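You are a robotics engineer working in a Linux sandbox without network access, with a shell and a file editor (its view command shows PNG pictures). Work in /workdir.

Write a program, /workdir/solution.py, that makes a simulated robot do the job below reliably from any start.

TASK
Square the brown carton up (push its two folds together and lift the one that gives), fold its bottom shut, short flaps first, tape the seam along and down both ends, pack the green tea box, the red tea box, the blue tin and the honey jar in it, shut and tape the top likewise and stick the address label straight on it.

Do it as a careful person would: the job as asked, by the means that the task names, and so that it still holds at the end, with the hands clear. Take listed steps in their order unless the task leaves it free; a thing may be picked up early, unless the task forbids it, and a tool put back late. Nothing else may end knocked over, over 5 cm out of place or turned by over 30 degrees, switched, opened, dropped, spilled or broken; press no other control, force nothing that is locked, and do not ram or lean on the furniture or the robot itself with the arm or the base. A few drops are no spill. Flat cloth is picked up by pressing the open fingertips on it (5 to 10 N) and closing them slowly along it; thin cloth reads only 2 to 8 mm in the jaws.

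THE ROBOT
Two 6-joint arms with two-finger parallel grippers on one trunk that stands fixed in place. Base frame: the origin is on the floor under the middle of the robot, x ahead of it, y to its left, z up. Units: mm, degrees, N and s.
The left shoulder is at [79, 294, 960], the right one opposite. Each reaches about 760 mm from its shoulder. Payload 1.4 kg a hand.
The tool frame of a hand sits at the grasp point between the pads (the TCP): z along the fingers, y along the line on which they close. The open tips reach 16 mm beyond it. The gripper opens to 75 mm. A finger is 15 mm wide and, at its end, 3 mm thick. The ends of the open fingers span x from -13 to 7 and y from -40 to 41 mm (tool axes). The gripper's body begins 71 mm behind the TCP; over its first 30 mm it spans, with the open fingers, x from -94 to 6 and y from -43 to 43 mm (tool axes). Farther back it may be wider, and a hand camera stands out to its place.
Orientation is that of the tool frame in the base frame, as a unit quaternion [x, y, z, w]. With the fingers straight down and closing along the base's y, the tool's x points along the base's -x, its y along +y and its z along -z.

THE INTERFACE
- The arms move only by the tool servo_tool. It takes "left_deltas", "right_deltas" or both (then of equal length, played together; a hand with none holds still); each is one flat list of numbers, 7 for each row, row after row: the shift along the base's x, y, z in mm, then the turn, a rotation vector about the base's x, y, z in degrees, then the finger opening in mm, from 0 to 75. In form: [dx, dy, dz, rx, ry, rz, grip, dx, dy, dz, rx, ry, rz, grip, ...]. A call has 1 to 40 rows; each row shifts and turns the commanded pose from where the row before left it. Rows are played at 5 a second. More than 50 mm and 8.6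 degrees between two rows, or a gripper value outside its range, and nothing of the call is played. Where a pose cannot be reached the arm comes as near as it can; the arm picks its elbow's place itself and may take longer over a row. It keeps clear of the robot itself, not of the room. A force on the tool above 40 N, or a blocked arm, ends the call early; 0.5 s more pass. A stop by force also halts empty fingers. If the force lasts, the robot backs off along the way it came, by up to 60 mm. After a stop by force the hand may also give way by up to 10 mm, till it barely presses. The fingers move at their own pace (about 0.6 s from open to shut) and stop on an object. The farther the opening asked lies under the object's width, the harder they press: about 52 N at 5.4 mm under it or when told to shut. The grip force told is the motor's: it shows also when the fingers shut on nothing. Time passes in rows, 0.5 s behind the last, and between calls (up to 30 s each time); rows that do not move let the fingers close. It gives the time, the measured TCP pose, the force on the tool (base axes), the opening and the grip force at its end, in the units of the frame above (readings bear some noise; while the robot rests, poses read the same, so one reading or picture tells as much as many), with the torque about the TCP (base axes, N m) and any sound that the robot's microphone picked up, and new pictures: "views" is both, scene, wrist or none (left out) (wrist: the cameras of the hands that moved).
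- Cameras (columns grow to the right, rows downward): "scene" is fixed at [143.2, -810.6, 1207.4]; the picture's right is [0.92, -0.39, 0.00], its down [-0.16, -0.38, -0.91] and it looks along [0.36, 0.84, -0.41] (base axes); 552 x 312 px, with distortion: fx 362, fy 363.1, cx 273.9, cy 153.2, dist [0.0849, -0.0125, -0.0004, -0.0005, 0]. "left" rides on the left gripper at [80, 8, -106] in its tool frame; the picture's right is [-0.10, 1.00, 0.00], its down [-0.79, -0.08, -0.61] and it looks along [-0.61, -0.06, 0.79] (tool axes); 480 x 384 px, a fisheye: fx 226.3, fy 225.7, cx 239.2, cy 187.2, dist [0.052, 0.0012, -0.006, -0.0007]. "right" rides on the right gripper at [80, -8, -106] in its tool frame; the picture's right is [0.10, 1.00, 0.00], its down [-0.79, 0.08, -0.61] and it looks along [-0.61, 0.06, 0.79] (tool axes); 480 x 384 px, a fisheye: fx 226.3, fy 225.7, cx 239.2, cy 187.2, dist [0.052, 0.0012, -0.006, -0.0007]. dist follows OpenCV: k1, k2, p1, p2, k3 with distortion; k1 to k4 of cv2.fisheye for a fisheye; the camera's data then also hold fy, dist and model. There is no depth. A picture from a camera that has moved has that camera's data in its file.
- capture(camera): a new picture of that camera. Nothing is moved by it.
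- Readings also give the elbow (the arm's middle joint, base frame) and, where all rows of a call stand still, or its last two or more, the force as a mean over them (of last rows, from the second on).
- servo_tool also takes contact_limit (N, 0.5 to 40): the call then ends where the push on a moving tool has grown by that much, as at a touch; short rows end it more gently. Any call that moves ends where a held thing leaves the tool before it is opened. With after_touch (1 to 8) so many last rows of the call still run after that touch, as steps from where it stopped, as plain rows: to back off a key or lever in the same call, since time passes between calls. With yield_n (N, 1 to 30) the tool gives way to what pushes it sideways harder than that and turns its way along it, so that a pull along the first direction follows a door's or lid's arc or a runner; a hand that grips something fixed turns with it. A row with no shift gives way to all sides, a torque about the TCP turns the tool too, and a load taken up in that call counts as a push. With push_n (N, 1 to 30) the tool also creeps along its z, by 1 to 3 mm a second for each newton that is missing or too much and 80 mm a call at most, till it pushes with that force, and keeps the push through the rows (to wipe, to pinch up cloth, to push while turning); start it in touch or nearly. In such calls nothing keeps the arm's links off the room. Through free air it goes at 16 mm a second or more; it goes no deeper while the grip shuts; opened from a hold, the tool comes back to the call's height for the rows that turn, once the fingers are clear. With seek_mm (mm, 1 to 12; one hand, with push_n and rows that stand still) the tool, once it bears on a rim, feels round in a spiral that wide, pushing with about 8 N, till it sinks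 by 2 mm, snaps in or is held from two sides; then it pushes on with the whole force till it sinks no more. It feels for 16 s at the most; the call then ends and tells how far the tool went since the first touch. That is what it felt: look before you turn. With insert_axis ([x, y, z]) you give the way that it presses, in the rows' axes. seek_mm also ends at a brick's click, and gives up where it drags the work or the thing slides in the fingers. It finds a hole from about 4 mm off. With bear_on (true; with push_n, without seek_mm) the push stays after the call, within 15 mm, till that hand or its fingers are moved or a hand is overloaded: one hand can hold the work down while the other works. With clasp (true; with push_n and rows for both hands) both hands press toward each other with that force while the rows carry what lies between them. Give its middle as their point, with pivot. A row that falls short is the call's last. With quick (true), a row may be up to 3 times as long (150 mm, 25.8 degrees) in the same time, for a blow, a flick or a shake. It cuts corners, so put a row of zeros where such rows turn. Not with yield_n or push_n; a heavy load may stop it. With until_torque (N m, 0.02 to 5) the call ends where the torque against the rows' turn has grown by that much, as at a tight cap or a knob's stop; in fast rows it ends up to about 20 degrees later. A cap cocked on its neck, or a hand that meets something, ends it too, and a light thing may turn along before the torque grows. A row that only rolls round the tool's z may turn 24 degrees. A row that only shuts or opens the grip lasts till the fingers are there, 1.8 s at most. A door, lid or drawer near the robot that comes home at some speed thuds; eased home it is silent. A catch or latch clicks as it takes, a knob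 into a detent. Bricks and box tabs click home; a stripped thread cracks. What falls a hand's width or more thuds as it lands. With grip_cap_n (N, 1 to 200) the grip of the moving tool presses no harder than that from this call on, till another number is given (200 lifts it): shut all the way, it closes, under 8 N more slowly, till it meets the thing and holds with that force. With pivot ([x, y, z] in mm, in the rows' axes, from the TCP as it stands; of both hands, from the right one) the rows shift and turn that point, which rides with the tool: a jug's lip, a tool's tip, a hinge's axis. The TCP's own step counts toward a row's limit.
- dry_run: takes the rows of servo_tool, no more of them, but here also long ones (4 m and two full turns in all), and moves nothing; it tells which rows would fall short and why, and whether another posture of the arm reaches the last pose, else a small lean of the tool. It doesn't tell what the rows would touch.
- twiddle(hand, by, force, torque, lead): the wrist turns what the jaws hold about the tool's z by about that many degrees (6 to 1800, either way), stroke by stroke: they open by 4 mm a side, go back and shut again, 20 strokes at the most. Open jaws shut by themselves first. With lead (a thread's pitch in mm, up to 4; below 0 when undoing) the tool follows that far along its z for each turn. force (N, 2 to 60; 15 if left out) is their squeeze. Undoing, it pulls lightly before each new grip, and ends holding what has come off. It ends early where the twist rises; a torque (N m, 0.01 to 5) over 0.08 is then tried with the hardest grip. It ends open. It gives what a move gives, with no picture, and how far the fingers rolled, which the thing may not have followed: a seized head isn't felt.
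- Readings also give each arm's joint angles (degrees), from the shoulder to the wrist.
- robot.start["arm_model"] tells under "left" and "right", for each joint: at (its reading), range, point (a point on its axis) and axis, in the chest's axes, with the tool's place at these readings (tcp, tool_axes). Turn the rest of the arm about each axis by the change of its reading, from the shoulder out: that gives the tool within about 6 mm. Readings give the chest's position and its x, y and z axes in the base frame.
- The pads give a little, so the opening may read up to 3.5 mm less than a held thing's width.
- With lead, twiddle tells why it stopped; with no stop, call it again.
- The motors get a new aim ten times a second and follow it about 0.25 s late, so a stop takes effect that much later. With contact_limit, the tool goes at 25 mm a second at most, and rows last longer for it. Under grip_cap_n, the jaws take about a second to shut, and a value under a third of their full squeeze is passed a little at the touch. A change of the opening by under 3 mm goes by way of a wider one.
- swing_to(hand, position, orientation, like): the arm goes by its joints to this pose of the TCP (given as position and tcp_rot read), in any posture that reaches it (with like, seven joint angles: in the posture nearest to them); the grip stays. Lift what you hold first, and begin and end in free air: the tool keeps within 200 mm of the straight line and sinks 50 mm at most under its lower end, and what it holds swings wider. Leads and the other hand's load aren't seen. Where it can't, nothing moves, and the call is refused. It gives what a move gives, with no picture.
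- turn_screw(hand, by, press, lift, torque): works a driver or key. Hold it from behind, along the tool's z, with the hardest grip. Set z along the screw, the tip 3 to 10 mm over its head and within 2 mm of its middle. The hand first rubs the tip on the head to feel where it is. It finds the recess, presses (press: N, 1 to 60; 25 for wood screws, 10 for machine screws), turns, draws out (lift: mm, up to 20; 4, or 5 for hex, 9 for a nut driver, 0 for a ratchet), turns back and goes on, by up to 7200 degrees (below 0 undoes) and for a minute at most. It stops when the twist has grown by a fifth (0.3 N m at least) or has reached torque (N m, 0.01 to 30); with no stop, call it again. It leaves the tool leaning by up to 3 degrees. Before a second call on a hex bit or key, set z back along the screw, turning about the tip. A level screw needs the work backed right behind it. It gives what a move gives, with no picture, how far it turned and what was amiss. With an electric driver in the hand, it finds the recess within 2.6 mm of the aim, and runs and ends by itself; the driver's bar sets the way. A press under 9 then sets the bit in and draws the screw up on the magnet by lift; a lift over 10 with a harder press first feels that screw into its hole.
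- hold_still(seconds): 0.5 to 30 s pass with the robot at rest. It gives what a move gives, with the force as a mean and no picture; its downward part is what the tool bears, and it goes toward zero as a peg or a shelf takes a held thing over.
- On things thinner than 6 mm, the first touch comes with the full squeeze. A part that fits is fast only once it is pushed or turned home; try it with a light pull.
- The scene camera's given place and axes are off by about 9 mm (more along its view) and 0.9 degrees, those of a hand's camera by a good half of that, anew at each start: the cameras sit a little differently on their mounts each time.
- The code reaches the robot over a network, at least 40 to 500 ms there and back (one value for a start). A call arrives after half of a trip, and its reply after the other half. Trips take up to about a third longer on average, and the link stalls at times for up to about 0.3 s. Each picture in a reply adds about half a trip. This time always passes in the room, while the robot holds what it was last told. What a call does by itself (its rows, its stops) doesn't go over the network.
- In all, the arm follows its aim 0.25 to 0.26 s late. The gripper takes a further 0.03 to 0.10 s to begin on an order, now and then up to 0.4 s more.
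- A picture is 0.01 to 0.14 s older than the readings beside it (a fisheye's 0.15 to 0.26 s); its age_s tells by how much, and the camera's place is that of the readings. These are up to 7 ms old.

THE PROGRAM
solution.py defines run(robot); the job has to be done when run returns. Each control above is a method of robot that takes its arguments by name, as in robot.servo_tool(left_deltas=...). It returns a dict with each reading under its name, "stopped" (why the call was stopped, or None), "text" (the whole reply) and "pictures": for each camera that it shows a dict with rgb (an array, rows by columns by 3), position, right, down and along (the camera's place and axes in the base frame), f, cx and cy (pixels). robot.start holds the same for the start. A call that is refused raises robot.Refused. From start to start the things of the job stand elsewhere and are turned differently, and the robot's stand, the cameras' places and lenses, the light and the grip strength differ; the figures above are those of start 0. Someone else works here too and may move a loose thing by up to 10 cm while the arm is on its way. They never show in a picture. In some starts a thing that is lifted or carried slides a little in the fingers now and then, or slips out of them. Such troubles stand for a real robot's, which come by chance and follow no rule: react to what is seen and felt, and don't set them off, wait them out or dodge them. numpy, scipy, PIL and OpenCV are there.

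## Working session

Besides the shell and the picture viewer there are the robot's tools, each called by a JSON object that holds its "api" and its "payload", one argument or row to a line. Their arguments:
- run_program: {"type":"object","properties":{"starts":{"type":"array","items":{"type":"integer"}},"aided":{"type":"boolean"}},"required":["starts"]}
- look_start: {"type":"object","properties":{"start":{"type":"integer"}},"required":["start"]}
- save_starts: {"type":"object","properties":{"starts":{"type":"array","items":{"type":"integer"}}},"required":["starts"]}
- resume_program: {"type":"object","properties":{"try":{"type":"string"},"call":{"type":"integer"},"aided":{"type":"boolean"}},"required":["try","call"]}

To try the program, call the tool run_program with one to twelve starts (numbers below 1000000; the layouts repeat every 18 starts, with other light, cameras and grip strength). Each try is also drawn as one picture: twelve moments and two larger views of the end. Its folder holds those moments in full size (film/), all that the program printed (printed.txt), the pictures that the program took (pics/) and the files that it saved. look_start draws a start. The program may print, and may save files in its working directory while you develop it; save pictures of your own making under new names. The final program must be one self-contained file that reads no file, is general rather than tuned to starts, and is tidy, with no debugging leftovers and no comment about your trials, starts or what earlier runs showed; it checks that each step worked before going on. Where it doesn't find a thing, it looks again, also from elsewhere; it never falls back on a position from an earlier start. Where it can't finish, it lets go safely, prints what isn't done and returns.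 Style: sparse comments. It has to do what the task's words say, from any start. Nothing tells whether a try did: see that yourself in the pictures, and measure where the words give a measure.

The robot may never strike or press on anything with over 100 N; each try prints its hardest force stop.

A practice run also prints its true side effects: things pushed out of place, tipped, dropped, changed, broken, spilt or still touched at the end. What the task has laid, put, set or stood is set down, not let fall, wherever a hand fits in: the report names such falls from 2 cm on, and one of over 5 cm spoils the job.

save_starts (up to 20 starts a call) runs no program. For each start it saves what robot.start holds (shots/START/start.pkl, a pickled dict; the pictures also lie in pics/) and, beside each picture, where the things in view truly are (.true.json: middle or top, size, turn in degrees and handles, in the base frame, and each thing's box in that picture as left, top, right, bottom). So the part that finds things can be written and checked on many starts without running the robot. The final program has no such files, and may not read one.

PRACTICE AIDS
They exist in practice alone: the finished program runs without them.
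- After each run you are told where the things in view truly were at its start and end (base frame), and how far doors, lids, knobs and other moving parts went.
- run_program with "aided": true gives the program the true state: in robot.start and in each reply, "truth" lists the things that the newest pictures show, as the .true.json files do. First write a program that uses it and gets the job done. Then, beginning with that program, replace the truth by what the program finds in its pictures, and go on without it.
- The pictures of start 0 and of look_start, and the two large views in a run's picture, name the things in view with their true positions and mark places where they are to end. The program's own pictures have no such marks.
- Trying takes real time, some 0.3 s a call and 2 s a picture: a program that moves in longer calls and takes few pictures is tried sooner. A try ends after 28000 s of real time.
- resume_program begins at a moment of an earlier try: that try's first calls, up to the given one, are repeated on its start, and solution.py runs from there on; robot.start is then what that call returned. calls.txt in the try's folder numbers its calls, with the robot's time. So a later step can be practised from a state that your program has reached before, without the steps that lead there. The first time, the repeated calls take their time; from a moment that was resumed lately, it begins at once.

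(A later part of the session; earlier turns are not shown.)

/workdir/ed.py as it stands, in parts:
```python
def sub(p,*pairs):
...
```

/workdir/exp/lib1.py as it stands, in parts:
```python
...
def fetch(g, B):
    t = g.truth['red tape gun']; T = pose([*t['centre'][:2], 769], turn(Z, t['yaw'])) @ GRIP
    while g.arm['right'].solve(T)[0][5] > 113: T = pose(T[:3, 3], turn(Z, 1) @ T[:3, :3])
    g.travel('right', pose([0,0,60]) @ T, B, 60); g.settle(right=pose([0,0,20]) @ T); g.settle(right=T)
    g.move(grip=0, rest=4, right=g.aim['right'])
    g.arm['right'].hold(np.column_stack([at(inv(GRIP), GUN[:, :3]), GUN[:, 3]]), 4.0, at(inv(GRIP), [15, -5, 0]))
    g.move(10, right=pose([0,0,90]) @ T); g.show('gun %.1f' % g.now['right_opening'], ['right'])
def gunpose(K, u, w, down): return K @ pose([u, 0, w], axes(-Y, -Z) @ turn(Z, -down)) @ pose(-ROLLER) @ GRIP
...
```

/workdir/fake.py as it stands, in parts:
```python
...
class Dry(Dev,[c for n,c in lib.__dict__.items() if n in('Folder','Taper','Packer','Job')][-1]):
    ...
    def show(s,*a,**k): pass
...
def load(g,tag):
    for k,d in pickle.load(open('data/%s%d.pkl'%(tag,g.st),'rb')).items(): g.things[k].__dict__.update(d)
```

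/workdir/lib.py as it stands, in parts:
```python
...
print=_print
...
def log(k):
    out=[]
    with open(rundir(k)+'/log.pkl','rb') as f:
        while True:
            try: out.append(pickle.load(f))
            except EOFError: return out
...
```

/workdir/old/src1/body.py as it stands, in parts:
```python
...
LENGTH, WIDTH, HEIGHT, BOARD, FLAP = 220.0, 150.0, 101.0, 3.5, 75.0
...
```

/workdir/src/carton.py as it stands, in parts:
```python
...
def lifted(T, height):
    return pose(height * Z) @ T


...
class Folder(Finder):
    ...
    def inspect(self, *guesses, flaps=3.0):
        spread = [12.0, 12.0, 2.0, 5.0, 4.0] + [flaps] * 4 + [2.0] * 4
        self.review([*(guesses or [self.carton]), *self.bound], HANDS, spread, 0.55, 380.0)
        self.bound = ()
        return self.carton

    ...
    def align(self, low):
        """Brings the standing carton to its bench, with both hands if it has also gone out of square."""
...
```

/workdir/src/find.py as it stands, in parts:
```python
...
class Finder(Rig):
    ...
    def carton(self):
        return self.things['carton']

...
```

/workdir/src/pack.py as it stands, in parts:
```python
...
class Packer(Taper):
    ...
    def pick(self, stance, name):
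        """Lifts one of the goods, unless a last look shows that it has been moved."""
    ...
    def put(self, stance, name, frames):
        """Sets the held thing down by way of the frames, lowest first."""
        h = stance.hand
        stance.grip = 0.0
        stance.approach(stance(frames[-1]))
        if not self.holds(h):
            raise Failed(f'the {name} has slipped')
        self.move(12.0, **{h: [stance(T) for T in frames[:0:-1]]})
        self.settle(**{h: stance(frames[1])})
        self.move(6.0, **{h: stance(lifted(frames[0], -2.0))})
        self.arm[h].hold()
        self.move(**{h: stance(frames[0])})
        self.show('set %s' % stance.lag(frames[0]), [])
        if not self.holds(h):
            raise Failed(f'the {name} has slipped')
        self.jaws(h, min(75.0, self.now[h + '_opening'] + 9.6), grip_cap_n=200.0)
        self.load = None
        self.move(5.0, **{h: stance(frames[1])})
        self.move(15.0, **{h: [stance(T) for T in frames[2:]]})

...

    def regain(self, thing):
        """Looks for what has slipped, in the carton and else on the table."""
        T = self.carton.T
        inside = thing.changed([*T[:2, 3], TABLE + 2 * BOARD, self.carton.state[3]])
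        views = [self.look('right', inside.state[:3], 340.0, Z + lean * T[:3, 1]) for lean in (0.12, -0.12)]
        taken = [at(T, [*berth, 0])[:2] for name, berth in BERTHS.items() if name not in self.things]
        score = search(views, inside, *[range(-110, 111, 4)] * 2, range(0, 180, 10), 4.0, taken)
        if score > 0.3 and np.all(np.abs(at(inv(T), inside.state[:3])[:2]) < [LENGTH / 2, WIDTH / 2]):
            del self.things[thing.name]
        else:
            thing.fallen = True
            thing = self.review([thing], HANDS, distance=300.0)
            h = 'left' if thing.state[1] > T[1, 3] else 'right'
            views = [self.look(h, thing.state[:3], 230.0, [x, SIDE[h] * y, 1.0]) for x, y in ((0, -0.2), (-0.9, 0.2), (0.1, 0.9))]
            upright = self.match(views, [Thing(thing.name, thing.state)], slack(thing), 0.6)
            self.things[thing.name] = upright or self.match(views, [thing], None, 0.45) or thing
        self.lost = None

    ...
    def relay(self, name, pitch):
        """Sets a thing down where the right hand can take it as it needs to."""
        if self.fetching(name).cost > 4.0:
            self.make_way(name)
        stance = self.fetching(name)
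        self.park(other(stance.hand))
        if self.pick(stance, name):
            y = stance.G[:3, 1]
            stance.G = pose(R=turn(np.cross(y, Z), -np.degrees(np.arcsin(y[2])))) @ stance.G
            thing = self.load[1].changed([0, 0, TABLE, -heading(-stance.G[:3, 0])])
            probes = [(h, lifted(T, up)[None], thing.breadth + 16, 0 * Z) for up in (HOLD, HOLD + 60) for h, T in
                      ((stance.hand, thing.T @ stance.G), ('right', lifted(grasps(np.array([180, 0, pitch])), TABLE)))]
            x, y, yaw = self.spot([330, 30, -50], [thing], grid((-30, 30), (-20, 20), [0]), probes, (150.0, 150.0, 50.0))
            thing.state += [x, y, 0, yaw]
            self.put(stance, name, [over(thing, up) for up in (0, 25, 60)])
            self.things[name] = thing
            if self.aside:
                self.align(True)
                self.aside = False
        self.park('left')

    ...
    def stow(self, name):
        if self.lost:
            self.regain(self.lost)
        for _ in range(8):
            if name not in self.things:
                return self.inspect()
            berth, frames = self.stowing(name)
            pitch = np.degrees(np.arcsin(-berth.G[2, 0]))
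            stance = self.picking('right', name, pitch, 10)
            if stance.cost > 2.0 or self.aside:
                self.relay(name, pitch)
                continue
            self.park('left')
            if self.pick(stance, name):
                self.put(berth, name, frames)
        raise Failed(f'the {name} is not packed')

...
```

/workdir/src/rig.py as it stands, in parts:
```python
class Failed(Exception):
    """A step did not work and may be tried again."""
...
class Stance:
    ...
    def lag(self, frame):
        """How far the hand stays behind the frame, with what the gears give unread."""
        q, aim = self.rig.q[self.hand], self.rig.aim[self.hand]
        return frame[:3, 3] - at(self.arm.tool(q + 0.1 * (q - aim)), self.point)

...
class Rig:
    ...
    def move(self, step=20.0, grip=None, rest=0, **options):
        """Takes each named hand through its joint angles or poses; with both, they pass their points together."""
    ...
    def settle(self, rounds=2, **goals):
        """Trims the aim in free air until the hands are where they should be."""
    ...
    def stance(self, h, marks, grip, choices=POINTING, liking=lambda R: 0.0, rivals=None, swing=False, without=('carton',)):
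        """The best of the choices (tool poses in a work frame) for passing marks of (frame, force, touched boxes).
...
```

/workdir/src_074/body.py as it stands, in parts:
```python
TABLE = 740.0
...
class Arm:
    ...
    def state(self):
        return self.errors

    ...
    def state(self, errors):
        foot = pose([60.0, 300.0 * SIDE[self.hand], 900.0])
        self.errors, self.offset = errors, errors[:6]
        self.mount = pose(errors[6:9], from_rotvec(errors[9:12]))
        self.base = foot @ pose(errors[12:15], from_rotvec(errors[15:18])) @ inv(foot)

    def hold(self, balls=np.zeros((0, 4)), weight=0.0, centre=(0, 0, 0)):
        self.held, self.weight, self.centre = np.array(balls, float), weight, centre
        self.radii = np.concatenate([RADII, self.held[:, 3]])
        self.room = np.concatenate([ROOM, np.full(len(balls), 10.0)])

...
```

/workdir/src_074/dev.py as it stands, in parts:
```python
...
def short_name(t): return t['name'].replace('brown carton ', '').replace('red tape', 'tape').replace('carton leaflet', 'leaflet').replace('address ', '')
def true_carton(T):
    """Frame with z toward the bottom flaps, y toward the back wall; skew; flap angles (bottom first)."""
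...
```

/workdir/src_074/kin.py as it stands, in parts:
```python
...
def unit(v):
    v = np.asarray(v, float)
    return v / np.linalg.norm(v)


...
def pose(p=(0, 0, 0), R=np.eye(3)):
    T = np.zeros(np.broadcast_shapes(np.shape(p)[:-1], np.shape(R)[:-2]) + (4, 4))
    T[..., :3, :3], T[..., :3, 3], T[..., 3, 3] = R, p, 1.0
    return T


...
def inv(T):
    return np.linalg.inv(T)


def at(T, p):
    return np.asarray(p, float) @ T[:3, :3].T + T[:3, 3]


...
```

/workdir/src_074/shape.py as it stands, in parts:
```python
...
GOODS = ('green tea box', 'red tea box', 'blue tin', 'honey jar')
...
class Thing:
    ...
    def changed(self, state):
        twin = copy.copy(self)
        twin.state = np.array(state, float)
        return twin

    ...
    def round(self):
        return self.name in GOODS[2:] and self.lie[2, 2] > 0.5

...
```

```bash
cd /workdir && cat > t.py <<'E'
from lib import *
for k,a,b in (((71,83),498,511),((66,31),499,513),((75,140),510,520)):
    print(k)
    for r in log(k):
        if a<=r['n']<=b:
            T={short_name(t):t for t in r.get('truth',[])}; K,sk=true_carton(T)
            if K is None: continue
            f=lambda v:str(np.round(v).astype(int).tolist()).replace(',','')
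            M=inv(K)@r['tool']['right']
            print(r['n'],f(M[:3,3]),f(100*M[:3,2]),f(100*M[:3,0]),'o%.0f'%r['right_opening'],*[n[:5]+f(at(inv(K),T[n]['centre']))+'t%.0f'%T[n].get('tilt',0) for n in GOODS if n in T],' '.join('%s%.0f'%(''.join(w[0] for w in n.split()[:2]),t['now']) for n,t in sorted(T.items()) if 'flap' in n and abs(t['now'])>2 and abs(t['now']-90)>2))
E
python3 t.py; ls runs/071_start83/pics | sed -n 1,400p | grep -E "^0?(5[0-1][0-9])" | head -20
```

```text
(71, 83)
498 [71 17 -196] [65 0 76] [-76 -2 65] o45 green[-3 -47 25]t0 red t[-9 23 26]t3 blue [74 -25 25]t0 honey[74 19 -187]t1 
499 [72 16 -194] [64 1 77] [-77 0 64] o45 green[-3 -47 25]t0 red t[-9 23 26]t3 blue [74 -25 25]t0 honey[74 18 -186]t0 
500 [72 27 -27] [64 0 77] [-77 0 64] o45 green[-3 -47 25]t0 red t[-9 23 26]t3 blue [74 -25 25]t0 honey[75 26 -19]t0 
501 [71 26 -28] [64 1 77] [-77 -1 64] o45 green[-3 -47 25]t0 red t[-8 23 26]t3 blue [75 -25 25]t0 honey[75 28 -19]t0 
502 [72 27 -29] [64 1 77] [-77 -1 64] o45 green[-3 -47 25]t0 red t[-9 23 26]t3 blue [74 -25 25]t0 honey[76 27 -20]t0 
503 [79 19 -6] [69 -2 73] [-73 -4 69] o45 green[-3 -48 25]t0 red t[-9 23 26]t3 blue [82 -33 25]t0 honey[84 19 0]t5 
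504 [79 19 -7] [69 -2 73] [-73 -5 69] o45 green[-3 -48 25]t0 red t[-9 23 26]t3 blue [81 -34 25]t0 honey[84 19 0]t5 
505 [81 15 -7] [69 -3 73] [-73 -6 68] o54 green[-3 -49 25]t0 red t[-8 22 26]t3 blue [82 -39 25]t0 honey[87 15 24]t0 
506 [70 21 -29] [65 -1 76] [-76 0 65] o54 green[-3 -48 25]t0 red t[-8 22 26]t3 blue [82 -37 25]t0 honey[87 15 24]t0 
507 [68 13 -193] [64 0 77] [-77 1 64] o54 green[-3 -48 25]t0 red t[-8 22 26]t3 blue [82 -37 25]t0 honey[87 15 24]t0 
508 [79 144 -199] [-33 -65 69] [-11 -70 -71] o54 green[-3 -48 25]t0 red t[-8 22 26]t3 blue [82 -37 25]t0 honey[87 15 24]t0 
509 [79 144 -199] [-33 -65 69] [-11 -70 -71] o75 green[-3 -48 25]t0 red t[-8 22 26]t3 blue [82 -37 25]t0 honey[87 15 24]t0 
510 [78 145 -199] [-33 -65 69] [-10 -70 -71] o75 green[-3 -48 25]t0 red t[-8 22 26]t3 blue [82 -37 25]t0 honey[87 15 24]t0 
511 [78 145 -199] [-33 -65 69] [-10 -70 -71] o75 green[-3 -48 25]t0 red t[-8 22 26]t3 blue [82 -37 25]t0 honey[87 15 24]t0 
(66, 31)
499 [67 13 -200] [65 -1 76] [-76 0 65] o45 green[-6 -48 26]t3 red t[-13 22 26]t3 blue [73 -26 25]t0 honey[73 16 -193]t0 
500 [68 16 -197] [64 0 77] [-77 1 64] o45 green[-6 -48 26]t3 red t[-13 22 26]t3 blue [73 -26 25]t0 honey[73 18 -190]t0 
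501 [67 16 -197] [64 0 77] [-77 0 64] o45 green[-6 -48 26]t3 red t[-13 22 26]t3 blue [73 -26 25]t0 honey[72 19 -191]t0 
502 [67 25 -33] [65 -1 76] [-76 1 65] o45 green[-6 -48 26]t3 red t[-12 23 26]t3 blue [74 -25 25]t0 honey[71 27 -26]t0 
503 [67 25 -31] [64 -1 77] [-77 -1 64] o45 green[-6 -48 26]t3 red t[-12 23 26]t3 blue [74 -25 25]t0 honey[71 27 -25]t1 
504 [65 24 -32] [64 -1 77] [-77 0 64] o45 green[-6 -47 26]t3 red t[-12 23 26]t3 blue [73 -26 25]t0 honey[71 27 -25]t1 
505 [74 17 -8] [68 -3 73] [-73 -1 68] o45 green[-7 -48 26]t3 red t[-12 22 26]t3 blue [81 -34 25]t0 honey[80 18 -3]t4 
506 [75 16 -8] [69 -3 73] [-73 -1 69] o45 green[-7 -48 26]t3 red t[-12 22 26]t3 blue [81 -34 25]t0 honey[80 18 -3]t4 
507 [75 12 -8] [69 -4 73] [-73 -3 69] o54 green[-6 -48 26]t3 red t[-12 23 26]t3 blue [82 -40 25]t0 honey[85 20 24]t0 
508 [68 20 -31] [65 -1 76] [-76 1 65] o54 green[-6 -48 26]t3 red t[-12 23 26]t3 blue [81 -36 25]t0 honey[85 19 24]t0 
509 [69 13 -195] [64 0 77] [-77 2 64] o54 green[-6 -48 26]t3 red t[-12 23 26]t3 blue [81 -36 25]t0 honey[85 19 24]t0 
510 [94 130 -202] [-44 -58 69] [-41 -55 -73] o54 green[-6 -48 26]t3 red t[-12 23 26]t3 blue [81 -36 25]t0 honey[85 19 24]t0 
511 [94 131 -202] [-45 -58 69] [-41 -55 -73] o75 green[-6 -48 26]t3 red t[-12 23 26]t3 blue [81 -36 25]t0 honey[85 19 24]t0 
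512 [93 131 -202] [-45 -58 69] [-41 -55 -73] o75 green[-6 -48 26]t3 red t[-12 23 26]t3 blue [81 -36 25]t0 honey[85 19 24]t0 
513 [93 131 -202] [-45 -58 69] [-41 -55 -73] o75 green[-6 -48 26]t3 red t[-12 23 26]t3 blue [81 -36 25]t0 honey[85 19 24]t0 
(75, 140)
510 [-169 -156 -43] [6 -66 75] [-8 75 66] o56 green[4 -48 25]t0 red t[-4 22 26]t0 blue [-164 -171 -29]t1 honey[-206 -286 32]t0 
511 [65 4 -206] [62 -34 71] [-78 -16 61] o56 green[4 -49 25]t0 red t[-4 22 26]t0 blue [70 -12 -194]t21 honey[-206 -286 32]t0 
512 [63 5 -201] [61 -32 72] [-79 -15 60] o56 green[4 -49 25]t0 red t[-4 22 26]t0 blue [69 -10 -190]t20 honey[-206 -286 32]t0 
513 [62 -11 -36] [61 -32 72] [-79 -15 60] o56 green[4 -49 26]t0 red t[-4 22 26]t0 blue [68 -28 -23]t20 honey[-206 -286 32]t0 
514 [70 -20 -10] [66 -34 67] [-75 -18 64] o56 green[5 -49 25]t0 red t[-4 22 26]t0 blue [75 -35 -2]t42 honey[-205 -287 33]t0 rt-8
515 [71 -21 -10] [66 -34 67] [-74 -19 64] o56 green[4 -49 25]t0 red t[-5 22 26]t0 blue [74 -35 -1]t43 honey[-204 -288 33]t0 rt-8
516 [58 -20 -2] [62 -33 72] [-79 -18 59] o65 green[3 -49 26]t0 red t[-5 22 26]t0 blue [85 -44 16]t88 honey[-202 -295 32]t0 
517 [59 -12 -34] [61 -30 73] [-79 -15 60] o65 green[3 -49 26]t0 red t[-5 22 26]t0 blue [85 -33 16]t88 honey[-202 -295 32]t0 
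518 [60 5 -198] [61 -30 73] [-79 -15 60] o65 green[3 -49 25]t0 red t[-5 22 25]t0 blue [85 -33 17]t88 honey[-203 -294 32]t0 
519 [116 99 -215] [-58 -25 77] [-79 39 -47] o65 green[3 -49 25]t0 red t[-5 22 25]t0 blue [85 -33 17]t88 honey[-203 -294 32]t0 
520 [116 99 -215] [-59 -25 77] [-79 39 -47] o75 green[3 -49 25]t0 red t[-5 22 25]t0 blue [85 -33 17]t88 honey[-203 -294 32]t0 
512_right.json
512_right.png
514_left.json
514_left.png
519_right.json
519_right.png
```

```bash
cd /workdir && cat ed.py && grep -n "def unit" -A3 src/kin.py && grep -n "def stretch" -A6 src/body.py && python3 - <<'E'
from ed import sub
sub('pack',
'''        """Sets the held thing down by way of the frames, lowest first."""''',
'''        """Sets the held thing down by way of the frames, lowest first; farther out, if a finger lands on a neighbour."""''',
'''        self.settle(**{h: stance(frames[1])})
        self.move(6.0, **{h: stance(lifted(frames[0], -2.0))})
        self.arm[h].hold()
''',
'''        for allowed in (16.0, 16.0, 35.0):
            self.settle(**{h: stance(frames[1])})
            self.move(6.0, **{h: stance(lifted(frames[0], -2.0))})
            if -stance.lag(frames[0])[2] < allowed:
                break
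            self.show('HIGH %s' % stance.lag(frames[0]), [])
            frames[:2] = pose(4.0 * unit((frames[0] - frames[-1])[:3, 3] * [1, 1, 1e-6])) @ frames[:2]
        else:
            self.move(12.0, **{h: [stance(T) for T in frames[1:]]})
            raise Failed(f'the {name} cannot be set down')
        self.arm[h].hold()
''',
'''    def regain(self, thing):''',
'''    def within(self, thing):
        return np.all(np.abs(at(inv(self.carton.T), thing.state[:3])[:2]) < [LENGTH / 2, WIDTH / 2])

    def regain(self, thing):''',
'''np.all(np.abs(at(inv(T), inside.state[:3])[:2]) < [LENGTH / 2, WIDTH / 2]):
            del''','''self.within(inside):
            del''',
'''            if self.aside:
                self.align(True)''','''            if self.aside:
                self.inspect()
                self.align(True)''',
'''            if self.pick(stance, name):
                self.put(berth, name, frames)
        raise''','''            if self.pick(stance, name):
                thing = self.load[1].changed([*frames[0][:2, 3], TABLE, self.carton.state[3]])
                self.put(berth, name, frames)
                self.inspect()
                if self.within(thing):
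                    return
                self.things[name] = self.lost = thing
                break
        raise''',
'''                return self.inspect()
            berth''','''                return
            berth''')
E
sed -n '/def stow(/,/raise Failed/p' src/pack.py; cat t3.py; cat fake.py | head -70
```

```text
def sub(p,*pairs):
    p=p if '.' in p else '/workdir/src/%s.py'%p
    s=open(p).read()
    for a,b in zip(pairs[::2],pairs[1::2]):
        if '…' in a:
            x,y=a.split('…'); i=s.index(x); j=s.index(y,i+len(x))+len(y); s=s[:i]+b+s[j:]
        else:
            assert a in s,a
            s=s.replace(a,b)
    open(p,'w').write(s)
14:def unit(v):
15-    v = np.asarray(v, float)
16-    return v / np.linalg.norm(v)
17-
90:    def stretch(self, q, give):
91-        """How far the aim lies past the tool, as a share of what the robot allows before it takes the arm for blocked."""
92-        return np.linalg.norm((chain(self.hand, q + give)[0] - chain(self.hand, q)[0])[..., :3, 3], axis=-1) / 86.0
93-
94-    def outreach(self, q):
95-        """How far the wrist is from the shoulder's upright axis, near which the arm loses its way."""
96-        P = chain(self.hand, q)[1]
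    def stow(self, name):
        if self.lost:
            self.regain(self.lost)
        for _ in range(8):
            if name not in self.things:
                return
            berth, frames = self.stowing(name)
            pitch = np.degrees(np.arcsin(-berth.G[2, 0]))
            stance = self.picking('right', name, pitch, 10)
            if stance.cost > 2.0 or self.aside:
                self.relay(name, pitch)
                continue
            self.park('left')
            if self.pick(stance, name):
                thing = self.load[1].changed([*frames[0][:2, 3], TABLE, self.carton.state[3]])
                self.put(berth, name, frames)
                self.inspect()
                if self.within(thing):
                    return
                self.things[name] = self.lost = thing
                break
        raise Failed(f'the {name} is not packed')
from fake import *
def f(g):
    g.why=2.5
    for k,(n,s) in enumerate(g.steps()[1:]):
        s()
        if k in (0,): lib.print(k,g.carton.place[:3].round())
each(f)
import sys,os,io
from lib import *
import lib
class Dry(Dev,[c for n,c in lib.__dict__.items() if n in('Folder','Taper','Packer','Job')][-1]):
    def view(s,h): pass
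    def match(s,v,g,*a): return g[0]
    def pick(s,S,name):
        s.width=s.things[name].breadth; r=super().pick(S,name); s.width=22; return r
    def show(s,*a,**k): pass
    def note(s,r): pass
    def pinches(s,h): return True
    def holds(s,h): return True
    def see_gun(s): return s.things['tape gun']
    def taped(s,x): return True
    def gauge_gun(s): return s.wield(HANDLE@spun(Y,7))
    def nipped(s,x): return True
    def heard(s,x): return True
    def jaws(s,h,grip,**k):
        super().jaws(h,grip,**k); return s.width if hasattr(s,'width') else 22
    def reach(s,h,T,force=(0,0,0),point=(0,0,0)):
        q=super().reach(h,T,force,point); s.real[tuple(q.round(4))]=super().reach(h,T); return q
    def take(s,r):
        super().take(r)
        if s.live: s.q={h:s.real.get(tuple(s.aim[h].round(4)),s.aim[h]) for h in HANDS}
    real={}
    def route(s,h,goal,grip):
        c=s.arm[h].clearance(goal,grip,[],other=s.shape(other(h)))
        if c<.3: lib.print('clash',*[f.function for f in inspect.stack()[3:7] if f.function!='approach'],h[0],'%.1f'%c)
        return super().route(h,goal,grip)
Stance.lag=lambda s,f:np.zeros(3)
def dry(st,f):
    out=[]; lib.print=lambda *a:out.append(' '.join(' '.join(map(str,a)).split()))
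    g=world(st,Dry); g.st=st; t0=time.time()
    try: g.park(*HANDS); f(g)
    except Failed as e:
        import traceback; lib.print('FAIL',e,*['%s:%d'%(t.name,t.lineno) for t in traceback.extract_tb(e.__traceback__) if 'src' in t.filename and 'rig' not in t.filename])
    return '%d cpu%.0f t%.0f '%(st,time.time()-t0,g.now['time_s'])+'; '.join(out).replace('why ','')
def one(f,st,a): return str(a)+dry(st,lambda g:f(g,*a))[1:]
def scan(f,st,args,n=300):
    import multiprocessing as mp
    with mp.Pool(2) as p:
        for l in p.starmap(one,[(f,st,a) for a in args],1): print(l[:n])
def each(f,starts=None):
    import multiprocessing as mp
    with mp.Pool(2) as p:
        for l in p.starmap(dry,[(s,f) for s in starts or [int(a) for a in sys.argv[1:]] or range(18)],1): print(l[:700])
def load(g,tag):
    for k,d in pickle.load(open('data/%s%d.pkl'%(tag,g.st),'rb')).items(): g.things[k].__dict__.update(d)
```

```bash
cd /workdir && time python3 t3.py 2 17 && ./fin && python3 -m pyflakes solution.py 2>&1 | head
```

```text
2 cpu106 t1229 0 [ 396. -235. -100.]; put r 3.0 0:carton49=0.1
17 cpu99 t1185 0 [ 440. -152. -75.]; put r 3.0 0:carton49=0.1
2292 solution.py
python3.13: No module named pyflakes
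real	1m47.309s
user	3m19.446s
sys	0m6.998s
```

{"api": "run_program", "payload": {
  "starts": [212,213,214,215,216,217,218,219,220,221,222,223]
}}

```text
start 212: the program ran to its end; ended at 1774 s after 732 calls; force stops 0; side effects: none; picture: runs/076_start212/film.png
truly, at the start (base frame, mm): brown carton middle [484.0, -188.0, 742.0], turned -91.0 degrees; green tea box middle [437.0, 43.0, 760.0], turned 144.0 degrees; brown carton inside top [440.0, -188.0, 818.0], turned -91.0 degrees; red tea box middle [564.0, 10.0, 760.0], turned 17.0 degrees; blue tin middle [498.0, 157.0, 760.0], turned 112.0 degrees; honey jar middle [565.0, 248.0, 760.0], turned 3.0 degrees; address label middle [652.0, 144.0, 815.0], turned -79.0 degrees; brown carton left bottom flap middle [400.0, -152.0, 748.0], turned to 0.0 degrees (shut 90.0, open 0.0); brown carton front bottom flap middle [396.0, -188.0, 742.0], turned to 0.0 degrees (shut 90.0, open 0.0); brown carton left wall middle [485.0, -153.0, 748.0], turned to 2.0 degrees (shut 90.0, open 0.0); brown carton back bottom flap middle [394.0, -337.0, 751.0], turned to 0.0 degrees (shut 90.0, open 0.0); brown carton right bottom flap middle [398.0, -373.0, 744.0], turned to -0.0 degrees (shut 90.0, open 0.0); brown carton left top flap middle [570.0, -154.0, 748.0], turned to 0.0 degrees (shut 90.0, open 0.0); brown carton back wall middle [483.0, -338.0, 751.0], turned to 178.0 degrees (shut 90.0, open 0.0); brown carton front top flap middle [573.0, -189.0, 742.0], turned to 0.0 degrees (shut 90.0, open 0.0); brown carton right wall middle [483.0, -374.0, 744.0], turned to 2.0 degrees (shut 90.0, open 0.0)
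truly, at the end (base frame, mm): brown carton middle [480.0, -130.0, 792.0], turned -56.0 degrees; address label middle [401.0, -188.0, 845.0], turned -146.0 degrees; brown carton right top flap middle [457.0, -234.0, 839.0], turned to 89.9 degrees (shut 90.0, open 0.0); brown carton back top flap middle [384.0, -195.0, 843.0], turned to 90.1 degrees (shut 90.0, open 0.0); brown carton back wall middle [353.0, -216.0, 792.0], turned to 90.3 degrees (shut 90.0, open 0.0); brown carton right wall middle [479.0, -266.0, 792.0], turned to 89.7 degrees (shut 90.0, open 0.0); brown carton front top flap middle [448.0, -151.0, 843.0], turned to 90.2 degrees (shut 90.0, open 0.0); red tape gun middle [496.0, -594.0, 769.0], turned 17.0 degrees; brown carton left top flap middle [375.0, -112.0, 838.0], turned to 92.1 degrees (shut 90.0, open 0.0); brown carton left wall middle [354.0, -80.0, 792.0], turned to 89.7 degrees (shut 90.0, open 0.0)
truly, parts that move: brown carton left bottom flap turns from 90 (shut) to 0 (open) degrees: 0 at the start, 0 to 152.3 on the way, 89.7 at the end; brown carton front bottom flap turns from 90 (shut) to 0 (open) degrees: 0 at the start, -2.5 to 90.3 on the way, 90 at the end; brown carton left wall turns from 90 (shut) to 0 (open) degrees: 2 at the start, 2 to 129.8 on the way, 89.7 at the end; brown carton back bottom flap turns from 90 (shut) to 0 (open) degrees: 0 at the start, -8.4 to 90.3 on the way, 90 at the end; brown carton right bottom flap turns from 90 (shut) to 0 (open) degrees: -0 at the start, -0 to 100.3 on the way, 89.7 at the end; brown carton left top flap turns from 90 (shut) to 0 (open) degrees: 0 at the start, 0 to 152.7 on the way, 92.1 at the end; brown carton back wall turns from 90 (shut) to 0 (open) degrees: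 178 at the start, 50.2 to 178 on the way, 90.3 at the end; brown carton front top flap turns from 90 (shut) to 0 (open) degrees: 0 at the start, -9.4 to 90.3 on the way, 90.2 at the end
The carton is packed, taped and labelled.

start 213: the program ran to its end; ended at 1660 s after 717 calls; force stops 0; side effects: none; picture: runs/076_start213/film.png
truly, at the start (base frame, mm): brown carton middle [494.0, -221.0, 742.0], turned -114.0 degrees; green tea box middle [336.0, 21.0, 760.0], turned 25.0 degrees; brown carton inside top [453.0, -203.0, 818.0], turned -114.0 degrees; red tea box middle [351.0, 187.0, 760.0], turned -129.0 degrees; blue tin middle [473.0, 202.0, 760.0], turned 53.0 degrees; honey jar middle [436.0, 17.0, 760.0], turned -40.0 degrees; address label middle [617.0, 64.0, 815.0], turned -119.0 degrees; brown carton left bottom flap middle [430.0, -155.0, 748.0], turned to 0.0 degrees (shut 90.0, open 0.0); brown carton front bottom flap middle [412.0, -186.0, 742.0], turned to 0.0 degrees (shut 90.0, open 0.0); brown carton back bottom flap middle [352.0, -323.0, 751.0], turned to 0.0 degrees (shut 90.0, open 0.0); brown carton left wall middle [508.0, -189.0, 748.0], turned to 2.0 degrees (shut 90.0, open 0.0); brown carton right bottom flap middle [342.0, -357.0, 744.0], turned to -0.0 degrees (shut 90.0, open 0.0); brown carton back wall middle [434.0, -359.0, 751.0], turned to 178.0 degrees (shut 90.0, open 0.0); brown carton right wall middle [419.0, -391.0, 744.0], turned to 2.0 degrees (shut 90.0, open 0.0); brown carton left top flap middle [586.0, -223.0, 748.0], turned to 0.0 degrees (shut 90.0, open 0.0); brown carton back top flap middle [515.0, -394.0, 751.0], turned to 0.0 degrees (shut 90.0, open 0.0)
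truly, at the end (base frame, mm): brown carton middle [471.0, -132.0, 792.0], turned -56.0 degrees; address label middle [391.0, -193.0, 845.0], turned -146.0 degrees; brown carton right top flap middle [448.0, -236.0, 839.0], turned to 89.9 degrees (shut 90.0, open 0.0); brown carton back top flap middle [375.0, -197.0, 843.0], turned to 90.1 degrees (shut 90.0, open 0.0); brown carton right wall middle [469.0, -268.0, 792.0], turned to 89.9 degrees (shut 90.0, open 0.0); brown carton back wall middle [343.0, -218.0, 792.0], turned to 90.1 degrees (shut 90.0, open 0.0); brown carton front top flap middle [440.0, -154.0, 843.0], turned to 90.2 degrees (shut 90.0, open 0.0); brown carton left top flap middle [366.0, -114.0, 837.0], turned to 93.1 degrees (shut 90.0, open 0.0); brown carton back bottom flap middle [375.0, -197.0, 742.0], turned to 90.0 degrees (shut 90.0, open 0.0); red tape gun middle [551.0, -624.0, 769.0], turned -6.0 degrees; brown carton left wall middle [345.0, -82.0, 792.0], turned to 89.9 degrees (shut 90.0, open 0.0)
truly, parts that move: brown carton left bottom flap turns from 90 (shut) to 0 (open) degrees: 0 at the start, 0 to 152.1 on the way, 89.7 at the end; brown carton front bottom flap turns from 90 (shut) to 0 (open) degrees: 0 at the start, -1.7 to 90.3 on the way, 90 at the end; brown carton back bottom flap turns from 90 (shut) to 0 (open) degrees: 0 at the start, -7.5 to 90.3 on the way, 90 at the end; brown carton left wall turns from 90 (shut) to 0 (open) degrees: 2 at the start, 2 to 130.7 on the way, 89.9 at the end; brown carton right bottom flap turns from 90 (shut) to 0 (open) degrees: -0 at the start, -0 to 99.7 on the way, 89.7 at the end; brown carton back wall turns from 90 (shut) to 0 (open) degrees: 178 at the start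, 49.3 to 178 on the way, 90.1 at the end; brown carton right wall turns from 90 (shut) to 0 (open) degrees: 2 at the start, 2 to 130.7 on the way, 89.9 at the end; brown carton left top flap turns from 90 (shut) to 0 (open) degrees: 0 at the start, 0 to 154.3 on the way, 93.1 at the end
The carton is packed, taped and labelled.

start 214: the program ran to its end; ended at 1658 s after 690 calls; force stops 0; side effects: none; picture: runs/076_start214/film.png
truly, at the start (base frame, mm): brown carton middle [465.0, -233.0, 742.0], turned -101.0 degrees; green tea box middle [395.0, 11.0, 760.0], turned 30.0 degrees; brown carton inside top [421.0, -224.0, 818.0], turned -101.0 degrees; red tea box middle [374.0, 123.0, 760.0], turned -111.0 degrees; blue tin middle [509.0, 17.0, 760.0], turned -161.0 degrees; honey jar middle [610.0, -49.0, 760.0], turned 131.0 degrees; address label middle [686.0, 66.0, 815.0], turned -78.0 degrees; brown carton front bottom flap middle [378.0, -216.0, 742.0], turned to 0.0 degrees (shut 90.0, open 0.0); brown carton left bottom flap middle [388.0, -182.0, 748.0], turned to 0.0 degrees (shut 90.0, open 0.0); brown carton left wall middle [472.0, -198.0, 748.0], turned to 2.0 degrees (shut 90.0, open 0.0); brown carton back bottom flap middle [349.0, -363.0, 751.0], turned to 0.0 degrees (shut 90.0, open 0.0); brown carton back wall middle [437.0, -380.0, 751.0], turned to 178.0 degrees (shut 90.0, open 0.0); brown carton left top flap middle [555.0, -214.0, 748.0], turned to 0.0 degrees (shut 90.0, open 0.0); brown carton front top flap middle [552.0, -250.0, 742.0], turned to 0.0 degrees (shut 90.0, open 0.0); brown carton back top flap middle [524.0, -397.0, 751.0], turned to 0.0 degrees (shut 90.0, open 0.0); label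 feeder middle [711.0, 71.0, 777.0], turned -78.0 degrees
truly, at the end (base frame, mm): brown carton middle [473.0, -130.0, 792.0], turned -57.0 degrees; address label middle [390.0, -188.0, 845.0], turned -148.0 degrees; brown carton right top flap middle [448.0, -234.0, 839.0], turned to 89.9 degrees (shut 90.0, open 0.0); brown carton back top flap middle [376.0, -193.0, 843.0], turned to 90.0 degrees (shut 90.0, open 0.0); brown carton right wall middle [469.0, -266.0, 792.0], turned to 89.9 degrees (shut 90.0, open 0.0); brown carton back wall middle [344.0, -213.0, 792.0], turned to 90.1 degrees (shut 90.0, open 0.0); brown carton front top flap middle [441.0, -151.0, 843.0], turned to 90.2 degrees (shut 90.0, open 0.0); brown carton left top flap middle [368.0, -110.0, 837.0], turned to 92.8 degrees (shut 90.0, open 0.0); red tape gun middle [522.0, -601.0, 769.0], turned 25.0 degrees; brown carton back bottom flap middle [376.0, -193.0, 742.0], turned to 90.0 degrees (shut 90.0, open 0.0); brown carton front bottom flap middle [441.0, -151.0, 742.0], turned to 90.0 degrees (shut 90.0, open 0.0); brown carton left wall middle [348.0, -78.0, 792.0], turned to 89.9 degrees (shut 90.0, open 0.0)
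truly, parts that move: brown carton front bottom flap turns from 90 (shut) to 0 (open) degrees: 0 at the start, -2.2 to 90.3 on the way, 90 at the end; brown carton left bottom flap turns from 90 (shut) to 0 (open) degrees: 0 at the start, 0 to 151.8 on the way, 89.7 at the end; brown carton left wall turns from 90 (shut) to 0 (open) degrees: 2 at the start, 2 to 129.9 on the way, 89.9 at the end; brown carton back bottom flap turns from 90 (shut) to 0 (open) degrees: 0 at the start, -7.6 to 90.3 on the way, 90 at the end; brown carton back wall turns from 90 (shut) to 0 (open) degrees: 178 at the start, 50.1 to 178 on the way, 90.1 at the end; brown carton left top flap turns from 90 (shut) to 0 (open) degrees: 0 at the start, 0 to 153.7 on the way, 92.8 at the end; brown carton front top flap turns from 90 (shut) to 0 (open) degrees: 0 at the start, -10.2 to 90.3 on the way, 90.2 at the end; brown carton back top flap turns from 90 (shut) to 0 (open) degrees: 0 at the start, -2.3 to 90.3 on the way, 90 at the end
The carton is packed, taped and labelled.

start 215: the program ran to its end; ended at 2010 s after 763 calls; force stops 0; side effects: none; picture: runs/076_start215/film.png
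truly, at the start (base frame, mm): brown carton middle [445.0, -169.0, 742.0], turned -72.0 degrees; green tea box middle [330.0, 68.0, 760.0], turned -24.0 degrees; brown carton inside top [402.0, -183.0, 818.0], turned -72.0 degrees; red tea box middle [362.0, 312.0, 760.0], turned -134.0 degrees; blue tin middle [437.0, 87.0, 760.0], turned -20.0 degrees; honey jar middle [574.0, 79.0, 760.0], turned 72.0 degrees; address label middle [549.0, 242.0, 815.0], turned -113.0 degrees; brown carton left bottom flap middle [353.0, -162.0, 748.0], turned to 0.0 degrees (shut 90.0, open 0.0); brown carton front bottom flap middle [360.0, -197.0, 742.0], turned to 0.0 degrees (shut 90.0, open 0.0); brown carton left wall middle [434.0, -136.0, 748.0], turned to 2.0 degrees (shut 90.0, open 0.0); label feeder middle [573.0, 232.0, 777.0], turned -113.0 degrees; brown carton left top flap middle [514.0, -109.0, 748.0], turned to 0.0 degrees (shut 90.0, open 0.0); brown carton back bottom flap middle [408.0, -339.0, 751.0], turned to 0.0 degrees (shut 90.0, open 0.0); brown carton front top flap middle [529.0, -141.0, 742.0], turned to 0.0 degrees (shut 90.0, open 0.0); brown carton back wall middle [492.0, -311.0, 751.0], turned to 178.0 degrees (shut 90.0, open 0.0); brown carton right bottom flap middle [422.0, -371.0, 744.0], turned to -0.0 degrees (shut 90.0, open 0.0)
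truly, at the end (base frame, mm): brown carton middle [472.0, -131.0, 792.0], turned -57.0 degrees; address label middle [389.0, -189.0, 845.0], turned -148.0 degrees; brown carton right top flap middle [447.0, -235.0, 839.0], turned to 89.9 degrees (shut 90.0, open 0.0); brown carton back top flap middle [375.0, -194.0, 843.0], turned to 89.9 degrees (shut 90.0, open 0.0); brown carton right wall middle [468.0, -267.0, 792.0], turned to 89.6 degrees (shut 90.0, open 0.0); brown carton back wall middle [343.0, -215.0, 792.0], turned to 90.4 degrees (shut 90.0, open 0.0); brown carton front top flap middle [440.0, -152.0, 843.0], turned to 90.2 degrees (shut 90.0, open 0.0); red tape gun middle [486.0, -558.0, 769.0], turned -15.0 degrees; brown carton left top flap middle [368.0, -111.0, 837.0], turned to 93.3 degrees (shut 90.0, open 0.0); label feeder middle [573.0, 232.0, 777.0], turned -113.0 degrees; brown carton left wall middle [347.0, -79.0, 792.0], turned to 89.6 degrees (shut 90.0, open 0.0)
truly, parts that move: brown carton left bottom flap turns from 90 (shut) to 0 (open) degrees: 0 at the start, 0 to 153.4 on the way, 89.7 at the end; brown carton front bottom flap turns from 90 (shut) to 0 (open) degrees: 0 at the start, -1.8 to 90.3 on the way, 90 at the end; brown carton left wall turns from 90 (shut) to 0 (open) degrees: 2 at the start, 2 to 130.5 on the way, 89.6 at the end; brown carton left top flap turns from 90 (shut) to 0 (open) degrees: 0 at the start, 0 to 154.5 on the way, 93.3 at the end; brown carton back bottom flap turns from 90 (shut) to 0 (open) degrees: 0 at the start, -9.7 to 90.3 on the way, 90 at the end; brown carton front top flap turns from 90 (shut) to 0 (open) degrees: 0 at the start, -10 to 90.3 on the way, 90.2 at the end;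 brown carton back wall turns from 90 (shut) to 0 (open) degrees: 178 at the start, 49.5 to 178 on the way, 90.4 at the end; brown carton right bottom flap turns from 90 (shut) to 0 (open) degrees: -0 at the start, -0 to 99.8 on the way, 89.7 at the end
The carton is packed, taped and labelled.

start 216: the program ran to its end; ended at 1660 s after 708 calls; force stops 0; side effects: none; picture: runs/076_start216/film.png
truly, at the start (base frame, mm): brown carton middle [430.0, -130.0, 742.0], turned -79.0 degrees; green tea box middle [384.0, 87.0, 760.0], turned -159.0 degrees; brown carton inside top [386.0, -139.0, 818.0], turned -79.0 degrees; red tea box middle [380.0, 195.0, 760.0], turned -153.0 degrees; blue tin middle [530.0, 76.0, 760.0], turned -5.0 degrees; honey jar middle [532.0, 250.0, 760.0], turned 75.0 degrees; address label middle [664.0, 185.0, 815.0], turned -104.0 degrees; brown carton left bottom flap middle [340.0, -112.0, 748.0], turned to 0.0 degrees (shut 90.0, open 0.0); brown carton front bottom flap middle [342.0, -147.0, 742.0], turned to 0.0 degrees (shut 90.0, open 0.0); brown carton left wall middle [423.0, -96.0, 748.0], turned to 2.0 degrees (shut 90.0, open 0.0); brown carton back bottom flap middle [371.0, -294.0, 751.0], turned to 0.0 degrees (shut 90.0, open 0.0); brown carton left top flap middle [506.0, -80.0, 748.0], turned to 0.0 degrees (shut 90.0, open 0.0); brown carton front top flap middle [517.0, -114.0, 742.0], turned to 0.0 degrees (shut 90.0, open 0.0); brown carton back wall middle [458.0, -278.0, 751.0], turned to 178.0 degrees (shut 90.0, open 0.0); brown carton right bottom flap middle [381.0, -328.0, 744.0], turned to -0.0 degrees (shut 90.0, open 0.0); brown carton right wall middle [464.0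, -312.0, 744.0], turned to 2.0 degrees (shut 90.0, open 0.0)
truly, at the end (base frame, mm): brown carton middle [469.0, -131.0, 792.0], turned -57.0 degrees; address label middle [388.0, -187.0, 845.0], turned -147.0 degrees; brown carton right top flap middle [446.0, -235.0, 839.0], turned to 89.9 degrees (shut 90.0, open 0.0); brown carton back top flap middle [373.0, -194.0, 843.0], turned to 90.0 degrees (shut 90.0, open 0.0); brown carton right wall middle [467.0, -267.0, 792.0], turned to 89.9 degrees (shut 90.0, open 0.0); brown carton back wall middle [341.0, -215.0, 792.0], turned to 90.1 degrees (shut 90.0, open 0.0); red tape gun middle [519.0, -452.0, 769.0], turned 31.0 degrees; brown carton front top flap middle [438.0, -152.0, 843.0], turned to 90.2 degrees (shut 90.0, open 0.0); brown carton left top flap middle [365.0, -111.0, 838.0], turned to 91.9 degrees (shut 90.0, open 0.0); brown carton back bottom flap middle [373.0, -194.0, 742.0], turned to 90.0 degrees (shut 90.0, open 0.0); brown carton left wall middle [344.0, -80.0, 792.0], turned to 89.9 degrees (shut 90.0, open 0.0)
truly, parts that move: brown carton left bottom flap turns from 90 (shut) to 0 (open) degrees: 0 at the start, 0 to 152 on the way, 89.7 at the end; brown carton front bottom flap turns from 90 (shut) to 0 (open) degrees: 0 at the start, -2 to 90.3 on the way, 90 at the end; brown carton left wall turns from 90 (shut) to 0 (open) degrees: 2 at the start, 2 to 129.5 on the way, 89.9 at the end; brown carton back bottom flap turns from 90 (shut) to 0 (open) degrees: 0 at the start, -9 to 90.3 on the way, 90 at the end; brown carton left top flap turns from 90 (shut) to 0 (open) degrees: 0 at the start, 0 to 152.2 on the way, 91.9 at the end; brown carton front top flap turns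 from 90 (shut) to 0 (open) degrees: 0 at the start, -8.8 to 90.3 on the way, 90.2 at the end; brown carton back wall turns from 90 (shut) to 0 (open) degrees: 178 at the start, 50.5 to 178 on the way, 90.1 at the end; brown carton right bottom flap turns from 90 (shut) to 0 (open) degrees: -0 at the start, -0 to 99.1 on the way, 89.7 at the end
The carton is packed, taped and labelled.

start 217: the program ran to its end; ended at 1707 s after 679 calls; force stops 0; side effects: none; picture: runs/076_start217/film.png
truly, at the start (base frame, mm): brown carton middle [440.0, -215.0, 742.0], turned -95.0 degrees; green tea box middle [342.0, 27.0, 760.0], turned -152.0 degrees; brown carton inside top [395.0, -211.0, 818.0], turned -95.0 degrees; red tea box middle [365.0, 185.0, 760.0], turned -87.0 degrees; blue tin middle [459.0, 51.0, 760.0], turned 12.0 degrees; honey jar middle [484.0, 183.0, 760.0], turned 153.0 degrees; address label middle [583.0, 72.0, 815.0], turned -76.0 degrees; brown carton left bottom flap middle [358.0, -173.0, 748.0], turned to 0.0 degrees (shut 90.0, open 0.0); brown carton front bottom flap middle [351.0, -208.0, 742.0], turned to 0.0 degrees (shut 90.0, open 0.0); brown carton left wall middle [443.0, -180.0, 748.0], turned to 2.0 degrees (shut 90.0, open 0.0); brown carton back bottom flap middle [339.0, -357.0, 751.0], turned to 0.0 degrees (shut 90.0, open 0.0); brown carton left top flap middle [527.0, -187.0, 748.0], turned to 0.0 degrees (shut 90.0, open 0.0); brown carton right bottom flap middle [340.0, -393.0, 744.0], turned to -0.0 degrees (shut 90.0, open 0.0); brown carton back wall middle [428.0, -364.0, 751.0], turned to 178.0 degrees (shut 90.0, open 0.0); brown carton front top flap middle [528.0, -222.0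, 742.0], turned to 0.0 degrees (shut 90.0, open 0.0); brown carton right wall middle [425.0, -400.0, 744.0], turned to 2.0 degrees (shut 90.0, open 0.0)
truly, at the end (base frame, mm): brown carton middle [455.0, -130.0, 792.0], turned -56.0 degrees; address label middle [376.0, -190.0, 845.0], turned -146.0 degrees; brown carton right top flap middle [432.0, -234.0, 839.0], turned to 89.9 degrees (shut 90.0, open 0.0); brown carton back top flap middle [359.0, -194.0, 843.0], turned to 90.1 degrees (shut 90.0, open 0.0); brown carton right wall middle [453.0, -266.0, 792.0], turned to 89.7 degrees (shut 90.0, open 0.0); brown carton back wall middle [327.0, -215.0, 792.0], turned to 90.3 degrees (shut 90.0, open 0.0); red tape gun middle [424.0, -635.0, 769.0], turned 14.0 degrees; brown carton front top flap middle [423.0, -151.0, 843.0], turned to 90.2 degrees (shut 90.0, open 0.0); brown carton left top flap middle [350.0, -111.0, 837.0], turned to 93.3 degrees (shut 90.0, open 0.0); brown carton left wall middle [329.0, -80.0, 792.0], turned to 89.7 degrees (shut 90.0, open 0.0); carton leaflet middle [706.0, -317.0, 873.0], turned -94.0 degrees
truly, parts that move: brown carton left bottom flap turns from 90 (shut) to 0 (open) degrees: 0 at the start, 0 to 153 on the way, 89.7 at the end; brown carton front bottom flap turns from 90 (shut) to 0 (open) degrees: 0 at the start, -2.1 to 90.3 on the way, 90 at the end; brown carton left wall turns from 90 (shut) to 0 (open) degrees: 2 at the start, 2 to 129.3 on the way, 89.7 at the end; brown carton back bottom flap turns from 90 (shut) to 0 (open) degrees: 0 at the start, -8.6 to 90.3 on the way, 90 at the end; brown carton left top flap turns from 90 (shut) to 0 (open) degrees: 0 at the start, 0 to 154.3 on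 the way, 93.3 at the end; brown carton right bottom flap turns from 90 (shut) to 0 (open) degrees: -0 at the start, -0 to 100.2 on the way, 89.7 at the end; brown carton back wall turns from 90 (shut) to 0 (open) degrees: 178 at the start, 50.7 to 178 on the way, 90.3 at the end; brown carton front top flap turns from 90 (shut) to 0 (open) degrees: 0 at the start, -9.7 to 90.3 on the way, 90.2 at the end
The carton is packed, taped and labelled.

start 218: the program ran to its end; ended at 1664 s after 669 calls; force stops 0; side effects: none; picture: runs/076_start218/film.png
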